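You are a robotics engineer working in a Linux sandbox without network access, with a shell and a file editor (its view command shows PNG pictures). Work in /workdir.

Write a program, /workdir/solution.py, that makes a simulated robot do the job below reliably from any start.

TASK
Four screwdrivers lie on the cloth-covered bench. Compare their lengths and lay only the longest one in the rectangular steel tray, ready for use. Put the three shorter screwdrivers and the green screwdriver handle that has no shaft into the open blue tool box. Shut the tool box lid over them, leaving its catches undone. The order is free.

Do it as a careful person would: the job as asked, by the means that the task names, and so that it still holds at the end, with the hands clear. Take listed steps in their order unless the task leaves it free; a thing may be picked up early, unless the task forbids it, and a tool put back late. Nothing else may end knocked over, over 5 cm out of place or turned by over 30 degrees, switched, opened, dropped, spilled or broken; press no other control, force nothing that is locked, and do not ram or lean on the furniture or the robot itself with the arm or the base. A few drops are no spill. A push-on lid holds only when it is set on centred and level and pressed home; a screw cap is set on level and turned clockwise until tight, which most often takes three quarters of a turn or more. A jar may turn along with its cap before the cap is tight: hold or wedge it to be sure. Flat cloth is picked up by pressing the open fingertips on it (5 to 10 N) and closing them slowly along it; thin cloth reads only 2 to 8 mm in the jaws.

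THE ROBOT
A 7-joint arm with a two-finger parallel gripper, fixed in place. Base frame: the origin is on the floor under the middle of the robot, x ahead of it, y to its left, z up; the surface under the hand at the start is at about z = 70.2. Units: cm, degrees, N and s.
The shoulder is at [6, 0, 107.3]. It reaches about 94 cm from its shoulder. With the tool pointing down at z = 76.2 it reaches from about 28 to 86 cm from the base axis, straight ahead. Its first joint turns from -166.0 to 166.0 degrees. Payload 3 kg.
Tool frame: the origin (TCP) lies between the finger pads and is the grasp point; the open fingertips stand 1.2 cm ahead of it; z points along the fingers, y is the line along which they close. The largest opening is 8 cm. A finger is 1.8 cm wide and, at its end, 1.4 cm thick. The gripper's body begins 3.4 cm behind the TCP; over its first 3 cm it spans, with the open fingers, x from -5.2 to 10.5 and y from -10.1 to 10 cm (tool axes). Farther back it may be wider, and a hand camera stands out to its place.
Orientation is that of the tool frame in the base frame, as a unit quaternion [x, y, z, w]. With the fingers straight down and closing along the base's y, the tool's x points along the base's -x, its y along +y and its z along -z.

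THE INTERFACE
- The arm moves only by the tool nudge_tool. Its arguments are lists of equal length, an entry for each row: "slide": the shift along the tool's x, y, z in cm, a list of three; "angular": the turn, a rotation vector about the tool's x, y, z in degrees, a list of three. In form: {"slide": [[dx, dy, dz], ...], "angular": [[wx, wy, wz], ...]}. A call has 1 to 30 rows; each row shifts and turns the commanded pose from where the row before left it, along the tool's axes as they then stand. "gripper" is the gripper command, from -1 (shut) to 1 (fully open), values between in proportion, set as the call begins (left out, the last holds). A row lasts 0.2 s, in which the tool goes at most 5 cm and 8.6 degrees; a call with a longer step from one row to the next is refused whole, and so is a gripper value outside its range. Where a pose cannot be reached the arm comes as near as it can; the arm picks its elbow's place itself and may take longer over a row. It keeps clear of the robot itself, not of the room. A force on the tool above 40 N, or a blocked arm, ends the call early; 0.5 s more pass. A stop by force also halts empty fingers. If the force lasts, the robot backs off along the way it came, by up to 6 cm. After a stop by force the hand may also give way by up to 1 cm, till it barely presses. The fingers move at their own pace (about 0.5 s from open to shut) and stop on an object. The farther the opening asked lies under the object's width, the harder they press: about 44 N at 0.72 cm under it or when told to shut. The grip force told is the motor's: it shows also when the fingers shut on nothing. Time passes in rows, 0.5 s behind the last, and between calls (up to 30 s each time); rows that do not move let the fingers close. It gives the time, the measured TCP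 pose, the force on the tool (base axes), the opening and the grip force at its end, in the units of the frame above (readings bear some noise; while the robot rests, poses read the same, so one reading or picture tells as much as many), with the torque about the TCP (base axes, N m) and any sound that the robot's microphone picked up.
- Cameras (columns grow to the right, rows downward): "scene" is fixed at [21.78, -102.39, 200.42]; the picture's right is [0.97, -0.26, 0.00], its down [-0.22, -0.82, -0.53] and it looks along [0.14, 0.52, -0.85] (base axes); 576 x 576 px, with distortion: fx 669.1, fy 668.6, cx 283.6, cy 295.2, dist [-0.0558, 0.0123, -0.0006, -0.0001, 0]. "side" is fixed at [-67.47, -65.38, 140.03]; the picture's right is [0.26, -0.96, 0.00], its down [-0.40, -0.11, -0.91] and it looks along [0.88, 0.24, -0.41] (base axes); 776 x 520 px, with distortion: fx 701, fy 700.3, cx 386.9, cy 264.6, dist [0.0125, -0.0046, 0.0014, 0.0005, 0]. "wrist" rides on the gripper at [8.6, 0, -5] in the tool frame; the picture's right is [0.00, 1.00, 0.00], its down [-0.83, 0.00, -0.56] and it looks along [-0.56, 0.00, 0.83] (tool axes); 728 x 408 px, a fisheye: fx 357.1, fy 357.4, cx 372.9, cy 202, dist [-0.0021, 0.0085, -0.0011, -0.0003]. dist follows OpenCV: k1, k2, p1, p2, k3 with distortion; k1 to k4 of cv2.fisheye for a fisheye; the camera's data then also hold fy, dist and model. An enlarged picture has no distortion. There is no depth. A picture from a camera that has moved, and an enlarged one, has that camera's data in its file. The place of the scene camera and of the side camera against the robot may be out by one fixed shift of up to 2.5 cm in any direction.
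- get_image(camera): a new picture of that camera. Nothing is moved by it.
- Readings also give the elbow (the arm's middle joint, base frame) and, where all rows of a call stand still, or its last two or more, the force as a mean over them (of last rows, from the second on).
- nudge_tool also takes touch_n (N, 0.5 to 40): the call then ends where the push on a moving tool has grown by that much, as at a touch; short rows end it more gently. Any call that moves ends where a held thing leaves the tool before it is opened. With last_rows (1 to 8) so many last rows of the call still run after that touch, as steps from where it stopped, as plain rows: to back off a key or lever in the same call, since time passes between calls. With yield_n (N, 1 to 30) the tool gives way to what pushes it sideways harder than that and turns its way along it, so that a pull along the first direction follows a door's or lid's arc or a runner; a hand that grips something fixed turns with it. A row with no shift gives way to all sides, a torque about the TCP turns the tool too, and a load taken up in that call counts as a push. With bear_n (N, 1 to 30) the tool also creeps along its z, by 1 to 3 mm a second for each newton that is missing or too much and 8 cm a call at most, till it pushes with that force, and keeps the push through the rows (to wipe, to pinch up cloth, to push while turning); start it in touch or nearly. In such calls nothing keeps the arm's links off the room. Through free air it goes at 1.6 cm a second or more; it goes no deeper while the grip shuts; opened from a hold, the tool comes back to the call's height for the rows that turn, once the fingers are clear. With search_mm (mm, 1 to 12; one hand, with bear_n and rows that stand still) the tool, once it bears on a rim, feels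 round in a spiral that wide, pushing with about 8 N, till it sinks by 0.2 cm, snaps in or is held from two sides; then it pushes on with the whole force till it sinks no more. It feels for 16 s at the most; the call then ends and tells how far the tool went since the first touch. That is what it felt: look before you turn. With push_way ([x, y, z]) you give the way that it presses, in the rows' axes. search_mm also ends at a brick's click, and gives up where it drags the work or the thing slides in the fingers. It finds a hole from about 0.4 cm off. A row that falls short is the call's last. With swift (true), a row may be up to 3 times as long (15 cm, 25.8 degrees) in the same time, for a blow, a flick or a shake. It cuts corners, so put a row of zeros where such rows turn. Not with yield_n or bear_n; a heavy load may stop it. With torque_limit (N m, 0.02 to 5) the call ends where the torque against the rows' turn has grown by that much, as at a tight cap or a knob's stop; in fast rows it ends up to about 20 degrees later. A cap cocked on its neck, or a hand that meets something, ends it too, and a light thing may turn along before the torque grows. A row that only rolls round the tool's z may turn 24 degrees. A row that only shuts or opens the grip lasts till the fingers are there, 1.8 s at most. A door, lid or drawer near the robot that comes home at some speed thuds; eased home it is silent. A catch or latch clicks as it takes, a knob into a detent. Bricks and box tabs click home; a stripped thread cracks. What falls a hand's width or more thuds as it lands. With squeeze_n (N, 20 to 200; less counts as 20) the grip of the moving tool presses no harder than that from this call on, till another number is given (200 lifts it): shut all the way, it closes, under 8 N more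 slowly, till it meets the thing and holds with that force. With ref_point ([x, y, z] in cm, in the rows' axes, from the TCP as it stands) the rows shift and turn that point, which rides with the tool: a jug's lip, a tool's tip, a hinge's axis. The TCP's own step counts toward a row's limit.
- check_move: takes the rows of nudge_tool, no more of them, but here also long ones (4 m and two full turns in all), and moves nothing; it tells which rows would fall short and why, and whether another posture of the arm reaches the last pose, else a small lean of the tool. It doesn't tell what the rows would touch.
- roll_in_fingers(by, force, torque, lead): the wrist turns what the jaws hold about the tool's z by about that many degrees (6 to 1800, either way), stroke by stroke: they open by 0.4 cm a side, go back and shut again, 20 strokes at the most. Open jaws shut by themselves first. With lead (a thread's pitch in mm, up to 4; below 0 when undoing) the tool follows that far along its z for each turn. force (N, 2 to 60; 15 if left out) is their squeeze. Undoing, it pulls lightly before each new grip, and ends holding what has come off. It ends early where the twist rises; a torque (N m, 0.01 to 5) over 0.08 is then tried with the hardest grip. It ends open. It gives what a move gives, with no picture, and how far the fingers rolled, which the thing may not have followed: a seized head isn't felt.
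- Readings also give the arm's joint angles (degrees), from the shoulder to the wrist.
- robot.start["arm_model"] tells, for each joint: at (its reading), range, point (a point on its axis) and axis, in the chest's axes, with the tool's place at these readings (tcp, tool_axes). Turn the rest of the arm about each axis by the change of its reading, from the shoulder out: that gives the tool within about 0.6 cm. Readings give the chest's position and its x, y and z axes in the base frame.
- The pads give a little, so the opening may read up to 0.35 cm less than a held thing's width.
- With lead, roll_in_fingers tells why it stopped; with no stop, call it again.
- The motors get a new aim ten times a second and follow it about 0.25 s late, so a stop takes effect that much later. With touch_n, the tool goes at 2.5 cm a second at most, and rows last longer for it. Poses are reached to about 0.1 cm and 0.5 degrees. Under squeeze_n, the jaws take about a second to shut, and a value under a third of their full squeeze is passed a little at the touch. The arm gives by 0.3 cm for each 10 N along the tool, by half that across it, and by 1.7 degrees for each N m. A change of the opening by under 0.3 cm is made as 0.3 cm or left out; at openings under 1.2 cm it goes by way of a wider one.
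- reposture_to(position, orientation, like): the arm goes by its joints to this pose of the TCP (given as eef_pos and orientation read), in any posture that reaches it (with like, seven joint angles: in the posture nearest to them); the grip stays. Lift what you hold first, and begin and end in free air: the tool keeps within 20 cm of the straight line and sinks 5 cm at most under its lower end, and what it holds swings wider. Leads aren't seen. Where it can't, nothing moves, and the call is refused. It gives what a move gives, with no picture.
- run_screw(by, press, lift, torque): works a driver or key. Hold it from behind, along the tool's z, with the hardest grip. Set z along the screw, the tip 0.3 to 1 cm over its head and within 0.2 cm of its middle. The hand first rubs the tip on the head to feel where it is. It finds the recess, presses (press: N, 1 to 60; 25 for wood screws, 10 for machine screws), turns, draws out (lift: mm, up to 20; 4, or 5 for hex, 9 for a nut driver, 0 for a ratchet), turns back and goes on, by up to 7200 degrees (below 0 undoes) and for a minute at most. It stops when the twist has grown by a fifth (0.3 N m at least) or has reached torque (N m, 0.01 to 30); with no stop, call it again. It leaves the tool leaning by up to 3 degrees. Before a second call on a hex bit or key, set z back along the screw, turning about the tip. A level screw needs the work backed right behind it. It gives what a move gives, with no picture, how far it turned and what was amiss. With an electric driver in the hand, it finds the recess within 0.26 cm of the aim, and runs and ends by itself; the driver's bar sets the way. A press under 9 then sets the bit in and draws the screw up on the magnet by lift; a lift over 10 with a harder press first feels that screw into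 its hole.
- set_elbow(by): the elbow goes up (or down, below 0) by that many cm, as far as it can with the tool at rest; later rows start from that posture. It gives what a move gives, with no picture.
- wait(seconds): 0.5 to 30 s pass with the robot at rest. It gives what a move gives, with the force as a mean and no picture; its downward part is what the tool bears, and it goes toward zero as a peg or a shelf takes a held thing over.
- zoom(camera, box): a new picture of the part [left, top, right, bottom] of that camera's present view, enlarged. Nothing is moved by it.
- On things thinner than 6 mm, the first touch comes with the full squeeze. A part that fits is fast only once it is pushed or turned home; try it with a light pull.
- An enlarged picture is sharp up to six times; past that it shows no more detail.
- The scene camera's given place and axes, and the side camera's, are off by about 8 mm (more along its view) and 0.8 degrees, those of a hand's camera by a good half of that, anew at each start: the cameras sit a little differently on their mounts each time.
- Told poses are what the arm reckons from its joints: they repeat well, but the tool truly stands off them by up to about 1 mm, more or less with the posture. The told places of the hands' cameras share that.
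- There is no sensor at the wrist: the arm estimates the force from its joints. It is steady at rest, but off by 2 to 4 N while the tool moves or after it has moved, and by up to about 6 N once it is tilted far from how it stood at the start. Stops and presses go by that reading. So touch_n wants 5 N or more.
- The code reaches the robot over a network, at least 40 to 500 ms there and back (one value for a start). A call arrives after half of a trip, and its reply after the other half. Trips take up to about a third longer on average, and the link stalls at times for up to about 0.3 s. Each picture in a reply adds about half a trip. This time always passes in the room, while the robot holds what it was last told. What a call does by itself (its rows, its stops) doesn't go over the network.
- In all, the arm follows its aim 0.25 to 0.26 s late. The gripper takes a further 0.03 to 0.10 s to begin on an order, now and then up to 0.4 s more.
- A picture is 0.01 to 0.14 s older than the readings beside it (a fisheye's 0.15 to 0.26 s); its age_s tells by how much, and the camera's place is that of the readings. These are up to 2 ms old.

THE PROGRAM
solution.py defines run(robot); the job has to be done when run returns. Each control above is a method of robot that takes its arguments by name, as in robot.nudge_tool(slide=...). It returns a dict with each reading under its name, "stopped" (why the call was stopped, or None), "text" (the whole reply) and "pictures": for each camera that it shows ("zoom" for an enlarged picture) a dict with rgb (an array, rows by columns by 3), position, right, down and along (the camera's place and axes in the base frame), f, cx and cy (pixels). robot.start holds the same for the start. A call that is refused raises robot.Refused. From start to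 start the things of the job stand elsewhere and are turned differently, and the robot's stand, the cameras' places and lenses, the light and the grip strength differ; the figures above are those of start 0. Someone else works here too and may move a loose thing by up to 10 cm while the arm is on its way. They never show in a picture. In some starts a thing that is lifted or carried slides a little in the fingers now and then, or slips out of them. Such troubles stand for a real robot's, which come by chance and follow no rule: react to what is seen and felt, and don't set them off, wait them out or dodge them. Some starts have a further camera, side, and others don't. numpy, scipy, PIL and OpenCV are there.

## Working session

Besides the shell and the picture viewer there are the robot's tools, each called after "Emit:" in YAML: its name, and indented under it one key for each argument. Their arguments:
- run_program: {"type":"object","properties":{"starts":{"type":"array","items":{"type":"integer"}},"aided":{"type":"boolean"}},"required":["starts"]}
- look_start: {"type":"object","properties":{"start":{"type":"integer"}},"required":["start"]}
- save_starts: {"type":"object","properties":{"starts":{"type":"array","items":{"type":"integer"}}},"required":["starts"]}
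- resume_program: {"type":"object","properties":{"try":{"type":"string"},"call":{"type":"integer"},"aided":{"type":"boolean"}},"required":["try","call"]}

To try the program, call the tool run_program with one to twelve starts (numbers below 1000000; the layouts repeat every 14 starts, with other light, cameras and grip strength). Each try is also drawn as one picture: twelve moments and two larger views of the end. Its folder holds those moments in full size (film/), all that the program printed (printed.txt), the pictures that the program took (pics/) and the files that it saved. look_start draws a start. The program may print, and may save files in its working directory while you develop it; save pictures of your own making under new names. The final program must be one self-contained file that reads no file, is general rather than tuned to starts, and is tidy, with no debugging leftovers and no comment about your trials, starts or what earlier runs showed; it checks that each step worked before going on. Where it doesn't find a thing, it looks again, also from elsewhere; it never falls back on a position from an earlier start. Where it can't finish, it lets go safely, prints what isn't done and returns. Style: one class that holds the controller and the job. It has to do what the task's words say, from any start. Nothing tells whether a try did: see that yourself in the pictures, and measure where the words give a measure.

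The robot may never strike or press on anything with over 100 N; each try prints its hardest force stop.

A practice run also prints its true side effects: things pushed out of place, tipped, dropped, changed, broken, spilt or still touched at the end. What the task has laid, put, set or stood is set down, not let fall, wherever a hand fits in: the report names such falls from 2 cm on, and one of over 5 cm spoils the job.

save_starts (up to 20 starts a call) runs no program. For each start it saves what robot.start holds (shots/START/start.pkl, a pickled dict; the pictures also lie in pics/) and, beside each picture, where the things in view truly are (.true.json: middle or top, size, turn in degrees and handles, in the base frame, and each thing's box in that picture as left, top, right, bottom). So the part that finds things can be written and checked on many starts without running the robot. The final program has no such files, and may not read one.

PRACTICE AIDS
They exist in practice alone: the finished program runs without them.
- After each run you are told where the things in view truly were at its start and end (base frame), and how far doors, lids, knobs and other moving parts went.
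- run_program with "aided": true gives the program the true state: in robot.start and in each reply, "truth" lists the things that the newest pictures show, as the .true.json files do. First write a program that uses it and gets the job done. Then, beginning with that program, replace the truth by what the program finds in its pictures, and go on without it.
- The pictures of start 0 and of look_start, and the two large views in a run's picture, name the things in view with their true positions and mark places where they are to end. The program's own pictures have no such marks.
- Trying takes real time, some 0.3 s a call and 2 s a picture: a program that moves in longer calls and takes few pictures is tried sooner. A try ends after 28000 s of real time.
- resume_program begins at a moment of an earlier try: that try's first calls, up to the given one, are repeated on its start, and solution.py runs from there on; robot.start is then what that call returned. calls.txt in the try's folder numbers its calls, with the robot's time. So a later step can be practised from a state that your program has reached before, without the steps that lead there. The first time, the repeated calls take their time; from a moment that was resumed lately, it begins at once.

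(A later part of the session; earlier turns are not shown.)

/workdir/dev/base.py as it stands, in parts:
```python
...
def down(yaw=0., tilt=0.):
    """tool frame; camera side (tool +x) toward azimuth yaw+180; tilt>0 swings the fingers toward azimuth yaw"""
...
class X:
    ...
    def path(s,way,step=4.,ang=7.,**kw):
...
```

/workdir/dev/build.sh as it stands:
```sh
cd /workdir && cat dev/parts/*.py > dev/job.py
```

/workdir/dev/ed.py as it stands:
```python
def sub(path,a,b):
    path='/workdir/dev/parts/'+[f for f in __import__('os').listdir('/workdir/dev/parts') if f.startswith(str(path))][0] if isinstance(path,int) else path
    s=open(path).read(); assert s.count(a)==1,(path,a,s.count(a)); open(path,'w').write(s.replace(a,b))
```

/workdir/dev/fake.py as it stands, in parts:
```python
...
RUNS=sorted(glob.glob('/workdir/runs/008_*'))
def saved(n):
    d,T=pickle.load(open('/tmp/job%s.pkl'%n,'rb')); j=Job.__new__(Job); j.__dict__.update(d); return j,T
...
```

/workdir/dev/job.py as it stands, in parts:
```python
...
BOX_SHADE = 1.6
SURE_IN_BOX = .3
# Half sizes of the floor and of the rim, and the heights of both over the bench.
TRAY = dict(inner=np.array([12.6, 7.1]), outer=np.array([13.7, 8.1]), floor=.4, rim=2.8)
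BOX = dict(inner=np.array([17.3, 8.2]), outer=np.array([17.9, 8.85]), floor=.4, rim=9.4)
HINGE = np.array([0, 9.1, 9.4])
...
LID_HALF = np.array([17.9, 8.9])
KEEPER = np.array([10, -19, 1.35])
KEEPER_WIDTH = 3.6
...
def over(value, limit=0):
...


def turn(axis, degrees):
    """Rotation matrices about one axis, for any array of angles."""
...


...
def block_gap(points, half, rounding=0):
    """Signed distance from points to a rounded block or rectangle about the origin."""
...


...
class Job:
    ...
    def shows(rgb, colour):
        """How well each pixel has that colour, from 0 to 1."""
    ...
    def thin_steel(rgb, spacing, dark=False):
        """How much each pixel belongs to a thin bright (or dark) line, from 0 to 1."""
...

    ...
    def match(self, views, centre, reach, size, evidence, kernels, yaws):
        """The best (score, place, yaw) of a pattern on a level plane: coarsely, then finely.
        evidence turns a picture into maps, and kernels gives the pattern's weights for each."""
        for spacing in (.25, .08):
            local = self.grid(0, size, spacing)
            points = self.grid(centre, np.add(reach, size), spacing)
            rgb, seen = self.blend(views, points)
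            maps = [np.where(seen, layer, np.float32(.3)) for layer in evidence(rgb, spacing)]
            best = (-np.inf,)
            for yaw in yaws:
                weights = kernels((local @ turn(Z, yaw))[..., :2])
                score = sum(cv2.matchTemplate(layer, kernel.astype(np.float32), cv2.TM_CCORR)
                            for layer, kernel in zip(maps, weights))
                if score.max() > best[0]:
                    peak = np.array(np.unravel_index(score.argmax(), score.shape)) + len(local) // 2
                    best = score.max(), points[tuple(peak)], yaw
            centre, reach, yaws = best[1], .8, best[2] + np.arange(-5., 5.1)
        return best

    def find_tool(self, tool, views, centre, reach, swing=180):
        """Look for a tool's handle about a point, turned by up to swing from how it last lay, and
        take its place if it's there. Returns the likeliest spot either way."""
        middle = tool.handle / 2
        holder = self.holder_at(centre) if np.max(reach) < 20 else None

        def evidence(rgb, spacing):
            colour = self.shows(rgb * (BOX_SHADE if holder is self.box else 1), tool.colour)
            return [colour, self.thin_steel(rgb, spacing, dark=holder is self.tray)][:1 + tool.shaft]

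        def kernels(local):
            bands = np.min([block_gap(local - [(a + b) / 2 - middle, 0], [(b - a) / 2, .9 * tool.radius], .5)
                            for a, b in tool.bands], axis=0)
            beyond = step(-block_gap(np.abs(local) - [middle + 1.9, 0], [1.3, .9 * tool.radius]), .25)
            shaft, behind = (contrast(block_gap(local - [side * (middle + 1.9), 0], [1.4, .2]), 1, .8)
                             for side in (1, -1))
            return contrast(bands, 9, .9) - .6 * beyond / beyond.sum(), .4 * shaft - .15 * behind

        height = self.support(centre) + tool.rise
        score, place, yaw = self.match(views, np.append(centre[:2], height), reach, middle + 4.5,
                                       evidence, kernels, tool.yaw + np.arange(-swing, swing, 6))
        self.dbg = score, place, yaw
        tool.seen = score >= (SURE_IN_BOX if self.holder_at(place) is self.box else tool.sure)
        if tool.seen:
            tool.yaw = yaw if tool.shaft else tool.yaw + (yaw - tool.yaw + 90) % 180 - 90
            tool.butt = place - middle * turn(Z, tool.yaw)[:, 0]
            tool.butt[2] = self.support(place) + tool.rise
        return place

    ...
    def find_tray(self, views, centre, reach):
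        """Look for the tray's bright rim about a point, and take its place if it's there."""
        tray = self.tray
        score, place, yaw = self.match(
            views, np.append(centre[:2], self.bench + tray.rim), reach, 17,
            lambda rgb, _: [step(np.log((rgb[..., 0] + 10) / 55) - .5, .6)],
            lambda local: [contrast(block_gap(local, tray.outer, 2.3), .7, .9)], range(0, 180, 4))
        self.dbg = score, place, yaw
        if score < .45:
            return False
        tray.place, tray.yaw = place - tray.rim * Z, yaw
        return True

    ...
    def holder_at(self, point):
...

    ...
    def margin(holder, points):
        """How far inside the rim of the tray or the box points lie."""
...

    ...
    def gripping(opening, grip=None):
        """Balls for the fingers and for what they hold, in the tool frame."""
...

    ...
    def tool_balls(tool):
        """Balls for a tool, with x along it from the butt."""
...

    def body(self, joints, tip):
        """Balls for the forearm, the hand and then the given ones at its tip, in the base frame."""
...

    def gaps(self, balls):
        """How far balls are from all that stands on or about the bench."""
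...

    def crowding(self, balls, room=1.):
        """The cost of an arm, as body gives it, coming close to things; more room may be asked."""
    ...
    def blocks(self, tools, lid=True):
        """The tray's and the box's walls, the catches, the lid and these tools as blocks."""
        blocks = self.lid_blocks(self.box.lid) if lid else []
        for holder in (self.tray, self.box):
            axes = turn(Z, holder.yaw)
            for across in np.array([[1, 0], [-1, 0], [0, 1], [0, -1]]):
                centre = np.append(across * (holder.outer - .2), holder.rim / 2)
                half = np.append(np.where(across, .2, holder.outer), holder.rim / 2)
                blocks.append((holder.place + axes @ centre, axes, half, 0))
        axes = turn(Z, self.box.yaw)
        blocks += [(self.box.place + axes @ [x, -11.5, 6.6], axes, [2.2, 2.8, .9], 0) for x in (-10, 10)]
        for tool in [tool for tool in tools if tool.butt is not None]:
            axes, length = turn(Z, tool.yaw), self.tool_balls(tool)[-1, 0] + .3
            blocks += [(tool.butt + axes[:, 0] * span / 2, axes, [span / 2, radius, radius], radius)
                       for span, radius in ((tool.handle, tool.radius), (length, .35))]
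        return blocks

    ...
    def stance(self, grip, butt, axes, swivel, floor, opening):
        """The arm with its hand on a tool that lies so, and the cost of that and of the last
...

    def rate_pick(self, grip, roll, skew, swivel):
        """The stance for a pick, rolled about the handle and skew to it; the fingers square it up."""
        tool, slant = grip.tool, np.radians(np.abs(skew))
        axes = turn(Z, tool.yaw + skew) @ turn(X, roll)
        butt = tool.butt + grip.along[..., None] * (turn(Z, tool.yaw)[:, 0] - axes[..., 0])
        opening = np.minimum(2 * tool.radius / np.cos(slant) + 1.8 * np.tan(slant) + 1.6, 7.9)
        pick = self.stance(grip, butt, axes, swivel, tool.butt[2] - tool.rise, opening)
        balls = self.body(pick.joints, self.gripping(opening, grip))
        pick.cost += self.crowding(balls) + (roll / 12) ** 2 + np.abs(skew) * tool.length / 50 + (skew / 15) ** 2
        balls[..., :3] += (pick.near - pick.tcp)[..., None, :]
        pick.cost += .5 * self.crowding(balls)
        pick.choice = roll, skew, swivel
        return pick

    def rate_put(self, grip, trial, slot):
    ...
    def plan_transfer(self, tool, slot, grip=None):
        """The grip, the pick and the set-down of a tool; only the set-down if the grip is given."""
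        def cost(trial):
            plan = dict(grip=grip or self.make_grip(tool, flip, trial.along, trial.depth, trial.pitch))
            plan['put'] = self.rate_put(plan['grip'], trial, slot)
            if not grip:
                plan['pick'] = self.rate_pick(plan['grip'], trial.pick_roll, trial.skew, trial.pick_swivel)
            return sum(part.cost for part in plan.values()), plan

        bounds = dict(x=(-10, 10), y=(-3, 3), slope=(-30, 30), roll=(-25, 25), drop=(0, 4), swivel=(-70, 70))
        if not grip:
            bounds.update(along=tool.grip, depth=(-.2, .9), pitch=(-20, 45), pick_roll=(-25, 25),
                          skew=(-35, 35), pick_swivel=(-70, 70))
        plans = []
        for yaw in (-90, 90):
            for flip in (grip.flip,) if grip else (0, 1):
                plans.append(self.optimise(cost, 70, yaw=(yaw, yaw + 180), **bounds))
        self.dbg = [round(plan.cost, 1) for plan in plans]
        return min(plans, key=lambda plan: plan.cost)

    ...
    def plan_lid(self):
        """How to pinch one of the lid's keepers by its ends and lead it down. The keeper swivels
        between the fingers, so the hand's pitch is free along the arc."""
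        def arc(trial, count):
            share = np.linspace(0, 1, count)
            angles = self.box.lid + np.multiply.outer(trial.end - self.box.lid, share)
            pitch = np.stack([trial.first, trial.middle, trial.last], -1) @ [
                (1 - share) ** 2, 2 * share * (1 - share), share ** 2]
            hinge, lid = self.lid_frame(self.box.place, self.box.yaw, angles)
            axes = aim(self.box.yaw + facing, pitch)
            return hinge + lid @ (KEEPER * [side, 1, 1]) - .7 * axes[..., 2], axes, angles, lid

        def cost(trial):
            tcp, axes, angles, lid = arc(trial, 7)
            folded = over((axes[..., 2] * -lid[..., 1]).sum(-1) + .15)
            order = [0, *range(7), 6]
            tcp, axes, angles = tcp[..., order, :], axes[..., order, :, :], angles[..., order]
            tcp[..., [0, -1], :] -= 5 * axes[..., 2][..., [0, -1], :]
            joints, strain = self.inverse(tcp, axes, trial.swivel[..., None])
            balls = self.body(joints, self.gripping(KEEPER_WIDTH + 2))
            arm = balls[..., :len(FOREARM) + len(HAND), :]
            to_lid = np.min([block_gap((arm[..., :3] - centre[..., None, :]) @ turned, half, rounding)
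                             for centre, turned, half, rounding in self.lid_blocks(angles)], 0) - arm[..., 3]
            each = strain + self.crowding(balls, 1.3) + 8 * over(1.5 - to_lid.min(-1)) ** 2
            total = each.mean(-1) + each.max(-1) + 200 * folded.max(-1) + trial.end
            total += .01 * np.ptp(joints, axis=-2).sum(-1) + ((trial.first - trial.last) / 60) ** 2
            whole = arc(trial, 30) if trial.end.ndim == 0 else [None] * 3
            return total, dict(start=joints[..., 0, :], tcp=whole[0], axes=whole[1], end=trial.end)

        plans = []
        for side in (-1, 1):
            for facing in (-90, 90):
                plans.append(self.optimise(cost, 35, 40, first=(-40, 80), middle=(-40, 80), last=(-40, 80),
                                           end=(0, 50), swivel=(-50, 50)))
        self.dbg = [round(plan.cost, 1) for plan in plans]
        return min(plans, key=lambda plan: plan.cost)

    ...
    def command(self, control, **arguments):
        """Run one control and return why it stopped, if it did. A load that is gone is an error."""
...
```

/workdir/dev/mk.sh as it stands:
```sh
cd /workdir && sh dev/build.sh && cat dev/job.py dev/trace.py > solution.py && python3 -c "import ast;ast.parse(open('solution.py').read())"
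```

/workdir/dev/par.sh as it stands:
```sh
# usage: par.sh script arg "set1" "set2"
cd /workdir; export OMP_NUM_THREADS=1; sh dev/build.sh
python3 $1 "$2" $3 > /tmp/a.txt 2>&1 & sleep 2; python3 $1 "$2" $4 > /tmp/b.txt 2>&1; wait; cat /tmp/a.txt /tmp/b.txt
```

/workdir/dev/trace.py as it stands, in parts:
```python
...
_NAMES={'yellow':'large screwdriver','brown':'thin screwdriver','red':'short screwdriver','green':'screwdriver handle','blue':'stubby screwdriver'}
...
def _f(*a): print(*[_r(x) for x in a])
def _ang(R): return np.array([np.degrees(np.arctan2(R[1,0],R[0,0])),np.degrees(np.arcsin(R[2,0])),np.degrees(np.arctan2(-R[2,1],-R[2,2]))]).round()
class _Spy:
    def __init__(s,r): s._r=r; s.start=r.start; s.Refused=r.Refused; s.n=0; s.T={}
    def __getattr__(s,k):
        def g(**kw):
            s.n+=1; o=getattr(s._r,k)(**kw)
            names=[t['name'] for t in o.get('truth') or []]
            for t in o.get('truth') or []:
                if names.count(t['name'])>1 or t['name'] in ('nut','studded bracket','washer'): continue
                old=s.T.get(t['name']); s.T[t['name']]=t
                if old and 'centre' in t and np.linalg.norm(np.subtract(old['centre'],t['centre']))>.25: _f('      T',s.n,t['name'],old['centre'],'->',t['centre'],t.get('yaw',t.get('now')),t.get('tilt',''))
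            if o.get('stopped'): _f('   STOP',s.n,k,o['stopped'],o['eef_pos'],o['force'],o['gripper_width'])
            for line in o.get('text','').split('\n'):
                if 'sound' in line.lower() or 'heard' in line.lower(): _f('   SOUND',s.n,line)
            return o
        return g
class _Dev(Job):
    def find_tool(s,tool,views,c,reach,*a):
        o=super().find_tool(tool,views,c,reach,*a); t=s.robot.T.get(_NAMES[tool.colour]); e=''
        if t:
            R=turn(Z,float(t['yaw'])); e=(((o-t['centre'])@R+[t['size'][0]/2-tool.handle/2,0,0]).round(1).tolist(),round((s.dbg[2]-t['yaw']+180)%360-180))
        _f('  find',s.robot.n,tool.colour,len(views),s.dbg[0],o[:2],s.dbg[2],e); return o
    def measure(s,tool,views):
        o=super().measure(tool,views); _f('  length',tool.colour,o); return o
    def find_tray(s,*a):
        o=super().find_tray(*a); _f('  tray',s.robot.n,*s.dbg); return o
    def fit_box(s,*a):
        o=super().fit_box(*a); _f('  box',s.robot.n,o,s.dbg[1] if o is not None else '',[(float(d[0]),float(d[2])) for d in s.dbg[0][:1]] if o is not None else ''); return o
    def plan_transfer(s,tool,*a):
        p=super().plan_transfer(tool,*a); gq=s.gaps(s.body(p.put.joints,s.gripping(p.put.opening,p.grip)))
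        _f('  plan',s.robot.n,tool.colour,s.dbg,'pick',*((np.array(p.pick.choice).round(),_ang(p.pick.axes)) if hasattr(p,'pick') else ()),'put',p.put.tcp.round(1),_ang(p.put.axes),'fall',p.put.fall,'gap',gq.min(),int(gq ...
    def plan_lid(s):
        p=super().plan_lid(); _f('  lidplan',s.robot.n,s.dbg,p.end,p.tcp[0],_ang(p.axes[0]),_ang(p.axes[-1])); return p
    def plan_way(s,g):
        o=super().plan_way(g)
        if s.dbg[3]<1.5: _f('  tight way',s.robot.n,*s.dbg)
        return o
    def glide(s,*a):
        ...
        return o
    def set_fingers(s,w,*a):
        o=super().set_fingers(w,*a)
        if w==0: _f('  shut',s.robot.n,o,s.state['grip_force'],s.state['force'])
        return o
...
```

```bash
cd /workdir && python3 - <<'E'
import sys; sys.path.insert(0,'/workdir/dev')
from ed import sub
sub(1,"KEEPER = np.array([10, -19, 1.35])","KEEPER = np.array([10, -18.85, .55])")
sub(1,"# Half sizes of the floor and of the rim, and the heights of both over the bench.","# Half sizes of the floor and of the rim, the corners' radius, and the heights of floor and rim.")
sub(1,"outer=np.array([13.7, 8.1]), floor","outer=np.array([13.7, 8.1]), corner=2.3, floor")
sub(1,"outer=np.array([17.9, 8.85]), floor","outer=np.array([17.9, 8.85]), corner=1, floor")
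sub(1,"SURE_IN_BOX = .3","SURE_IN_BOX = .38")
sub(4,"block_gap(local, tray.outer, 2.3)","block_gap(local, tray.outer, tray.corner)")
sub(4,"lambda rgb, _: [step","lambda rgb, *_: [step")
sub(4,"for layer in evidence(rgb, spacing)]","for layer in evidence(rgb, points, spacing)]")
sub(4,'''        holder = self.holder_at(centre) if np.max(reach) < 20 else None

        def evidence(rgb, spacing):
            colour = self.shows(rgb * (BOX_SHADE if holder is self.box else 1), tool.colour)
            return [colour, self.thin_steel(rgb, spacing, dark=holder is self.tray)][:1 + tool.shaft]
''','''
        def evidence(rgb, points, spacing):
            light = np.where(self.margin(self.box, points) > 0, BOX_SHADE, 1)[..., None]
            mirrored = (self.margin(self.tray, points) > 1) * self.thin_steel(rgb, spacing, dark=True)
            steel = np.maximum(self.thin_steel(rgb, spacing), mirrored)
            return [self.shows(rgb * light, tool.colour), steel][:1 + tool.shaft]
''')
sub(5,'''            axes = turn(Z, holder.yaw)
            for across in np.array([[1, 0], [-1, 0], [0, 1], [0, -1]]):
                centre = np.append(across * (holder.outer - .2), holder.rim / 2)
                half = np.append(np.where(across, .2, holder.outer), holder.rim / 2)
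                blocks.append((holder.place + axes @ centre, axes, half, 0))
''','''            axes, straight = turn(Z, holder.yaw), holder.outer - holder.corner
            for side in turn(Z, np.arange(0, 360, 45)):
                outward = np.rint(side[:2, 0])
                centre = np.append(outward * straight + side[:2, 0] * (holder.corner - .2), holder.rim / 2)
                half = [.2, .41 * holder.corner + straight[outward == 0].sum(), holder.rim / 2]
                blocks.append((holder.place + axes @ centre, axes @ side, half, 0))
''')
sub(5,'''    def rate_pick(self, grip, roll, skew, swivel):
        """The stance for a pick, rolled about the handle and skew to it; the fingers square it up."""
        tool, slant = grip.tool, np.radians(np.abs(skew))
        axes = turn(Z, tool.yaw + skew) @ turn(X, roll)
        butt = tool.butt + grip.along[..., None] * (turn(Z, tool.yaw)[:, 0] - axes[..., 0])
        opening = np.minimum(2 * tool.radius / np.cos(slant) + 1.8 * np.tan(slant) + 1.6, 7.9)
        pick = self.stance(grip, butt, axes, swivel, tool.butt[2] - tool.rise, opening)
        balls = self.body(pick.joints, self.gripping(opening, grip))
        pick.cost += self.crowding(balls) + (roll / 12) ** 2 + np.abs(skew) * tool.length / 50 + (skew / 15) ** 2
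        balls[..., :3] += (pick.near - pick.tcp)[..., None, :]
        pick.cost += .5 * self.crowding(balls)
        pick.choice = roll, skew, swivel
        return pick
''','''    def rate_pick(self, grip, roll, skew, left, right, swivel):
        """The stance for a pick, rolled about the handle and skew to it, with that much play to
        its left and right. The fingers square the tool up as they shut."""
        tool, slant = grip.tool, np.radians(np.abs(skew))
        axes = turn(Z, tool.yaw + skew) @ turn(X, roll)
        butt = tool.butt + grip.along[..., None] * (turn(Z, tool.yaw)[:, 0] - axes[..., 0])
        butt = butt + (left - right)[..., None] / 2 * axes[..., 1]
        opening = 2 * tool.radius / np.cos(slant) + 1.8 * np.tan(slant) + left + right
        pick = self.stance(grip, butt, axes, swivel, tool.butt[2] - tool.rise, opening)
        balls = self.body(pick.joints, self.gripping(opening, grip))
        pick.gap = self.gaps(balls[..., :-len(self.tool_balls(tool)), :]).min(-1)
        pick.cost += self.crowding(balls) + (roll / 12) ** 2 + np.abs(skew) * tool.length / 50 + (skew / 15) ** 2
        balls[..., :3] += (pick.near - pick.tcp)[..., None, :]
        pick.cost += .5 * self.crowding(balls) + 12 * ((.8 - left) ** 2 + (.8 - right) ** 2)
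        pick.choice = roll, skew, left, right, swivel
        return pick
''')
sub(5,'''self.rate_pick(plan['grip'], trial.pick_roll, trial.skew, trial.pick_swivel)''','''self.rate_pick(plan['grip'], trial.pick_roll, trial.skew, trial.left,
                                              trial.right, trial.pick_swivel)''')
sub(5,"skew=(-35, 35), pick_swivel","skew=(-35, 35), left=(.2, .9), right=(.2, .9), pick_swivel")
sub(5,"- .7 * axes[..., 2], axes, angles, lid","- .65 * axes[..., 2], axes, angles, lid")
sub(5,'''            folded = over((axes[..., 2] * -lid[..., 1]).sum(-1) + .15)
''','''            swivelled = np.degrees(np.arccos(np.clip((axes[..., 2] * lid[..., 1]).sum(-1), -1, 1))).max(-1)
''')
sub(5,"200 * folded.max(-1) + trial.end","trial.end + .01 * over(swivelled, 35) ** 2 + 4 * over(swivelled, 80)")
sub(5,"first=(-40, 80), middle=(-40, 80), last=(-40, 80)","first=(-70, 80), middle=(-70, 80), last=(-70, 80)")
sub(5,'''        """How to pinch one of the lid's keepers by its ends and lead it down. The keeper swivels
        between the fingers, so the hand's pitch is free along the arc."""''','''        """How to pinch one of the lid's keepers by its ends and lead it down. The keeper can swivel
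        between the fingers, so the hand need follow only a part of the lid's turn."""''')
sub(5," + ((trial.first - trial.last) / 60) ** 2","")
s=open('/workdir/dev/trace.py').read()
s=s.replace("np.array(p.pick.choice).round(),_ang(p.pick.axes))","np.array(p.pick.choice).round(1),_ang(p.pick.axes),p.pick.gap)")
s=s.replace('''class _Dev(Job):
''','''import pickle as _pk,gzip as _gz
class _Dev(Job):
    def _save(s):
        d={k:v for k,v in s.__dict__.items() if k not in ('robot','field','dbg')}
        big={k:d.pop(k) for k in ('surface','seen_through','clutter','lens')}
        if not hasattr(s,'_big'): s._big=1; big['clutter']=big['clutter'].astype(np.float16); _pk.dump(big,_gz.open('big.pkl.gz','wb',1))
        d.pop('_big',0); _pk.dump(d,open('state%03d.pkl'%s.robot.n,'wb'))
    def plan(s,*a): s._save(); return super().plan(*a)
    def shut_lid(s): s._save(); return super().shut_lid()
''')
# quieter truth: only changes while not held
s=s.replace('''if old and 'centre' in t and np.linalg.norm''','''if old and 'centre' in t and t['name']!=s.busy and np.linalg.norm''').replace("s.n=0; s.T={}","s.n=0; s.T={}; s.busy=None")
s=s.replace('''    def set_fingers(s,w,*a):
        o=super().set_fingers(w,*a)
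''','''    def command(s,c,**k):
        s.robot.busy=s.held and _NAMES[s.held.tool.colour]
        return super().command(c,**k)
    def inhand(s,tag):
        t=s.held and s.robot.T.get(_NAMES[s.held.tool.colour])
        if t:
            g=s.held; A=s.axes@g.axes.T; c=(np.array(t['centre'])-(s.tcp-A@g.tcp))@A-[t['size'][0]/2,0,0]
            if not g.tool.shaft: c[0]=(c[0]+4.6)%9.2-4.6
            _f('  inhand',tag,s.robot.n,c.round(1),t.get('tilt'),s.state['gripper_width'])
    def photo(s):
        o=super().photo(); s.inhand(''); return o
    def set_fingers(s,w,*a):
        o=super().set_fingers(w,*a)
''')
open('/workdir/dev/trace.py','w').write(s)
E
cat dev/t_plan.py; ls /tmp/job*.pkl
```

```text
from fake import *
def at(j,q,w):
    p,R=j.forward(q)[:2]; j.state={'joint angles':q,'gripper_width':w,'eef_pos':p,'orientation':Rot.from_matrix(R).as_quat()}
def way(j,q,tag):
    t=time.time()
    try: j.plan_way(q)
    except RuntimeError as e: print('!!!',e)
    f('      way',tag,*j.dbg,'t',time.time()-t); at(j,q,j.state['gripper_width'])
for n in sys.argv[2:]:
    j,T=saved(n); t=time.time(); j.map_clutter(); f('==',n,int(n)%14,time.time()-t,j.box.place,j.box.yaw)
    slots=iter([6.6,2.2,-2.2,-6.6]); left=np.sign(turn(Z,j.box.yaw)[1,0]); at(j,np.array([-72,10,0,110,0,55,-72.]),0)
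    for tool in j.tools:
        tool.home=j.tray if tool.colour=='yellow' else j.box; slot=0 if tool.home is j.tray else left*next(slots)
        if tool.colour not in sys.argv[1] and 'all' not in sys.argv[1]:
            tool.yaw=tool.home.yaw+90*(tool.home is j.box); tool.butt=tool.home.place+turn(Z,tool.home.yaw)@[slot,0,.4+tool.rise]-turn(Z,tool.yaw)[:,0]*tool.length/2; continue
        t=time.time(); j.update_field(tool); p=j.plan_transfer(tool,slot)
        gp=j.gaps(j.body(p.pick.joints,j.gripping(p.pick.opening))); gq=j.gaps(j.body(p.put.joints,j.gripping(p.put.opening,p.grip)))
        c=(p.put.butt+p.put.tool_axes[:,0]*tool.length/2-tool.home.place)@turn(Z,tool.home.yaw)
        f(tool.colour,j.dbg,'g',p.grip.cost,p.grip.flip,'| pick',p.pick.cost,np.array(p.pick.choice),ang(p.pick.axes)[:2],gp.min(),int(gp.argmin()),'| put',p.put.cost,c[:2],ang(p.put.axes),p.put.fall,p.put.joints[[2,3]],gq.min(),int(gq.argmin()),'t',time.time()-t)
        if 'way' in sys.argv[1]:
            h=j.plan_hover(p.grip,p.pick); j.state['gripper_width']=p.pick.opening; f('      hover',h.cost,h.tcp-p.pick.near); way(j,h.joints,'pick'); j.held=p.grip
            h=j.plan_hover(p.grip,p.put); f('      hover',h.cost,h.tcp-p.put.near); way(j,h.joints,'put'); j.held=None
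        tool.butt=p.put.butt.copy(); tool.butt[2]=70.6+tool.rise; tool.yaw=ang(p.put.tool_axes)[0]
    if 'lid' in sys.argv[1]:
        j.update_field(); t=time.time(); q=j.plan_look(j.box.place+3*Z,32,180); f('look',q,j.forward(q)[0],j.gaps(j.body(q,j.tip())).min(),time.time()-t); way(j,q,'look')
        j.update_field(lid=False); t=time.time(); p=j.plan_lid(); f('lid',j.dbg,p.end,p.tcp[0],p.tcp[-1],ang(p.axes[0]),ang(p.axes[15]),ang(p.axes[-1]),p.start,time.time()-t)
        j.update_field(); way(j,p.start,'lid')
/tmp/job43.pkl
/tmp/job44.pkl
/tmp/job45.pkl
/tmp/job47.pkl
/tmp/job48.pkl
/tmp/job49.pkl
/tmp/job50.pkl
/tmp/job51.pkl
/tmp/job52.pkl
/tmp/job54.pkl
```

```bash
cd /workdir && sed -i "s/^def saved(n):/def saved(n):\n    j,T=saved0(n); j.tray.corner=TRAY['corner']; j.box.corner=BOX['corner']\n    for t in j.tools: t.__dict__.update(HANDLES[t.colour])\n    return j,T\ndef saved0(n):/" dev/fake.py && sh dev/mk.sh && sh dev/par.sh dev/t_plan.py "blue lid" "43 45 47 48 49" "50 51 52 54 44" 2>&1 | grep -v "look" | cut -c1-260
```

```text
== 43 1 1.3 [83.9, -4.1, 70.2] 269.8
blue [11.7, 7.9, 7.1, 3.9] g 0.2 1 | pick 0.1 [0.5, 0.7, 0.8, 0.8, -1.1] [95.7, 4.0] 13.1 11 | put 3.7 [7.2, -3.5] [173.3, 6.0, 10.7] 0.2 [9.1, 60.1] 0.3 41 t 10.9
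lid [38.8, 26.6, 15.4, 12.1] 6.4 [94.1, -14.2, 98.8] [73.9, -14.1, 82.8] [-0.2, 48.9, 0.0] [-0.2, 34.4, 0.0] [-0.2, 29.1, 0.0] [-20.1, 45.1, 14.4, 80.2, 4.0, 7.7, -198.0] 6.2
      way lid [0.0, 0.0] [0.0, 0.0] 1.1 3.0 t 0.3
== 45 3 1.1 [83.9, 1.1, 70.2] 270.0
blue [13.7, 23.2, 9.7, 18.7] g 0.6 0 | pick 1.2 [2.1, 3.7, 0.7, 0.8, 3.0] [-75.4, 26.6] 1.7 37 | put 8.0 [6.4, -0.9] [-143.1, 10.0, 6.9] 1.4 [4.3, 41.0] 0.7 39 t 13.8
lid [39.3, 28.6, 17.2, 14.2] 3.9 [93.9, -8.9, 98.8] [73.9, -8.9, 82.0] [-0.0, 49.3, 0.0] [-0.0, 29.0, 0.0] [-0.0, 33.2, 0.0] [-14.2, 42.8, 10.6, 83.9, 1.0, 4.9, -190.6] 7.6
      way lid [4.0, 0.0] [0.0, 9.0] 1.0 2.5 t 0.3
== 47 5 1.2 [81.9, 5.8, 70.2] 276.8
blue [6.6, 2.9, 5.7, 1.6] g 0.4 1 | pick 0.0 [-0.7, 0.1, 0.8, 0.8, 2.1] [-162.1, 18.7] 9.4 30 | put 1.2 [6.5, -2.0] [-159.5, 18.9, 5.9] 0.0 [-0.8, 46.4] 0.5 41 t 12.2
lid [39.3, 27.0, 24.2, 25.8] 0.0 [96.9, -2.5, 98.0] [73.2, -5.3, 80.8] [-173.2, -57.9, 0.0] [-173.2, -36.2, 0.0] [-173.2, -17.1, 0.0] [5.7, 50.0, -5.0, 70.2, 71.9, 5.9, -70.9] 5.6
      way lid [0.0, 0.0] [4.0, 0.0] 1.0 1.7 t 0.2
== 48 6 1.2 [83.8, 5.2, 70.2] 269.9
blue [31.4, 28.0, 25.9, 20.7] g 1.9 1 | pick 14.1 [8.7, 35.0, 0.7, 0.9, 12.5] [140.8, -19.7] 1.4 29 | put 4.7 [6.7, -1.3] [171.1, -11.3, 3.5] 0.7 [7.3, 79.2] 0.5 40 t 11.6
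lid [38.7, 27.8, 14.4, 12.7] 8.1 [94.0, -4.8, 98.8] [74.0, -4.8, 83.4] [-0.1, 49.1, 0.0] [-0.1, 36.1, 0.0] [-0.1, 29.0, 0.0] [-6.1, 42.0, 4.1, 84.6, 5.2, 4.5, -189.1] 6.5
      way lid [0.0, 0.0] [0.0, 9.0] 1.0 3.2 t 0.2
== 49 7 1.0 [81.1, 18.9, 70.2] 270.1
blue [3.8, 2.5, 6.6, 1.8] g 0.4 1 | pick 0.1 [-1.1, 0.3, 0.8, 0.8, 7.2] [152.0, 15.9] 1.7 38 | put 1.3 [6.6, -2.2] [-167.9, 15.8, 6.9] 0.0 [2.8, 52.8] 0.5 41 t 10.5
lid [51.7, 39.8, 13.8, 12.5] 5.9 [95.3, 8.9, 98.1] [71.2, 8.9, 82.7] [0.1, 41.2, 0.0] [0.1, 29.9, 0.0] [0.1, 27.6, 0.0] [12.1, 46.8, -8.4, 72.3, 1.5, 20.2, -172.7] 5.6
      way lid [4.0, 0.0] [0.0, 0.0] 0.8 3.6 t 0.2
== 50 8 1.1 [75.8, 3.9, 70.2] 269.9
blue [4.0, 1.6, 5.4, 1.6] g 0.4 1 | pick 0.0 [-0.2, -0.0, 0.8, 0.8, 1.3] [76.9, 22.1] 13.6 29 | put 1.1 [7.3, -0.7] [-27.3, 22.1, -4.4] 0.0 [5.1, 93.5] 1.1 45 t 11.2
lid [38.9, 27.1, 22.6, 18.3] 1.7 [89.7, -6.2, 98.2] [65.7, -6.1, 81.2] [-0.1, 38.6, 0.0] [-0.1, 27.4, 0.0] [-0.1, 35.3, 0.0] [-12.6, 35.6, 9.4, 90.2, -4.7, 16.2, -182.6] 7.4
      way lid [0.0, 0.0] [0.0, 9.0] 0.8 3.0 t 0.2
== 51 9 1.3 [80.1, 9.3, 70.2] 94.3
blue [16.8, 22.8, 18.0, 14.5] g 0.8 1 | pick 0.1 [2.4, -0.0, 0.8, 0.8, 4.4] [66.8, -3.7] 2.5 45 | put 13.6 [-6.5, -0.2] [150.0, 18.6, 4.6] 1.8 [-7.0, 40.4] 1.4 32 t 11.0
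lid [53.4, 50.4, 50.2, 48.3] 34.2 [65.2, 18.2, 98.3] [85.3, 19.7, 91.3] [-175.7, 20.9, 0.0] [-175.7, -3.6, 0.0] [-175.7, -15.2, 0.0] [16.8, 31.7, -1.9, 76.9, 4.8, 91.9, 10.1] 6.2
      way lid [8.0, 9.0] [0.0, 0.0] 0.6 3.3 t 0.2
== 52 10 1.5 [84.0, -7.9, 70.2] 270.2
blue [6.1, 7.7, 8.1, 3.9] g 0.4 1 | pick 0.5 [-8.0, 0.2, 0.8, 0.8, -2.8] [165.2, 7.3] 17.8 11 | put 3.0 [6.6, -2.1] [-169.1, 11.1, 7.7] 0.3 [6.6, 49.4] 0.5 39 t 12.2
lid [39.3, 27.5, 17.3, 12.5] 7.1 [94.2, -17.8, 98.8] [74.2, -17.9, 83.0] [0.2, 48.0, 0.0] [0.2, 36.2, 0.0] [0.2, 30.3, 0.0] [-26.6, 47.7, 20.0, 76.3, -1.8, 11.5, -197.8] 5.8
      way lid [0.0, 0.0] [0.0, 9.0] 1.3 3.0 t 0.2
== 54 12 1.0 [83.9, -0.1, 70.2] 269.8
blue [44.3, 6.0, 51.3, 11.1] g 1.5 1 | pick 2.5 [5.1, -8.6, 0.8, 0.8, 23.2] [-43.7, 29.6] 14.1 32 | put 2.0 [7.1, -0.9] [-20.5, 28.8, -9.1] 0.2 [-3.5, 72.8] 0.8 45 t 11.9
lid [40.8, 28.5, 15.5, 12.2] 6.4 [94.3, -10.2, 98.9] [74.0, -10.1, 82.8] [-0.2, 38.9, 0.0] [-0.2, 24.1, 0.0] [-0.2, 29.0, 0.0] [-14.0, 45.3, 9.7, 72.7, -2.5, 23.9, -187.4] 6.2
      way lid [0.0, 0.0] [0.0, 9.0] 3.5 2.6 t 0.2
== 44 2 1.0 [76.5, 8.5, 70.2] 278.0
blue [4.0, 1.4, 3.4, 1.5] g 0.6 1 | pick 0.1 [-1.0, 0.3, 0.7, 0.8, -3.3] [20.9, 24.6] 20.4 32 | put 0.6 [6.8, -0.7] [-15.9, 24.5, -3.7] 0.0 [-1.5, 91.5] 0.8 45 t 11.3
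lid [41.7, 27.9, 18.9, 15.3] 1.8 [92.0, 0.6, 98.1] [67.9, -2.8, 81.3] [8.0, 42.0, 0.0] [8.0, 16.5, 0.0] [8.0, 30.5, 0.0] [-11.0, 39.6, 13.4, 86.3, -2.7, 13.5, -189.4] 6.0
      way lid [0.0, 0.0] [0.0, 0.0] 0.7 2.5 t 0.2
```

```bash
cd /workdir && python3 - <<'E'
import sys; sys.path.insert(0,'/workdir/dev')
from ed import sub
sub(5,"np.clip((axes[..., 2] * lid[..., 1]).sum(-1), -1, 1))).max(-1)","np.clip((axes[..., 2] * lid[..., 1]).sum(-1), -1, 1)))")
sub(5,"            total = each.mean(-1) + each.max(-1) + trial.end + .01 * over(swivelled, 35) ** 2 + 4 * over(swivelled, 80)\n",
"            total = each.mean(-1) + each.max(-1) + 1.2 * trial.end + 4 * over(swivelled.max(-1), 80)\n            total += .008 * (over(swivelled[..., [0, -1]], 35) ** 2).sum(-1)\n")
E
sh dev/mk.sh
```

```text
(no output)
```

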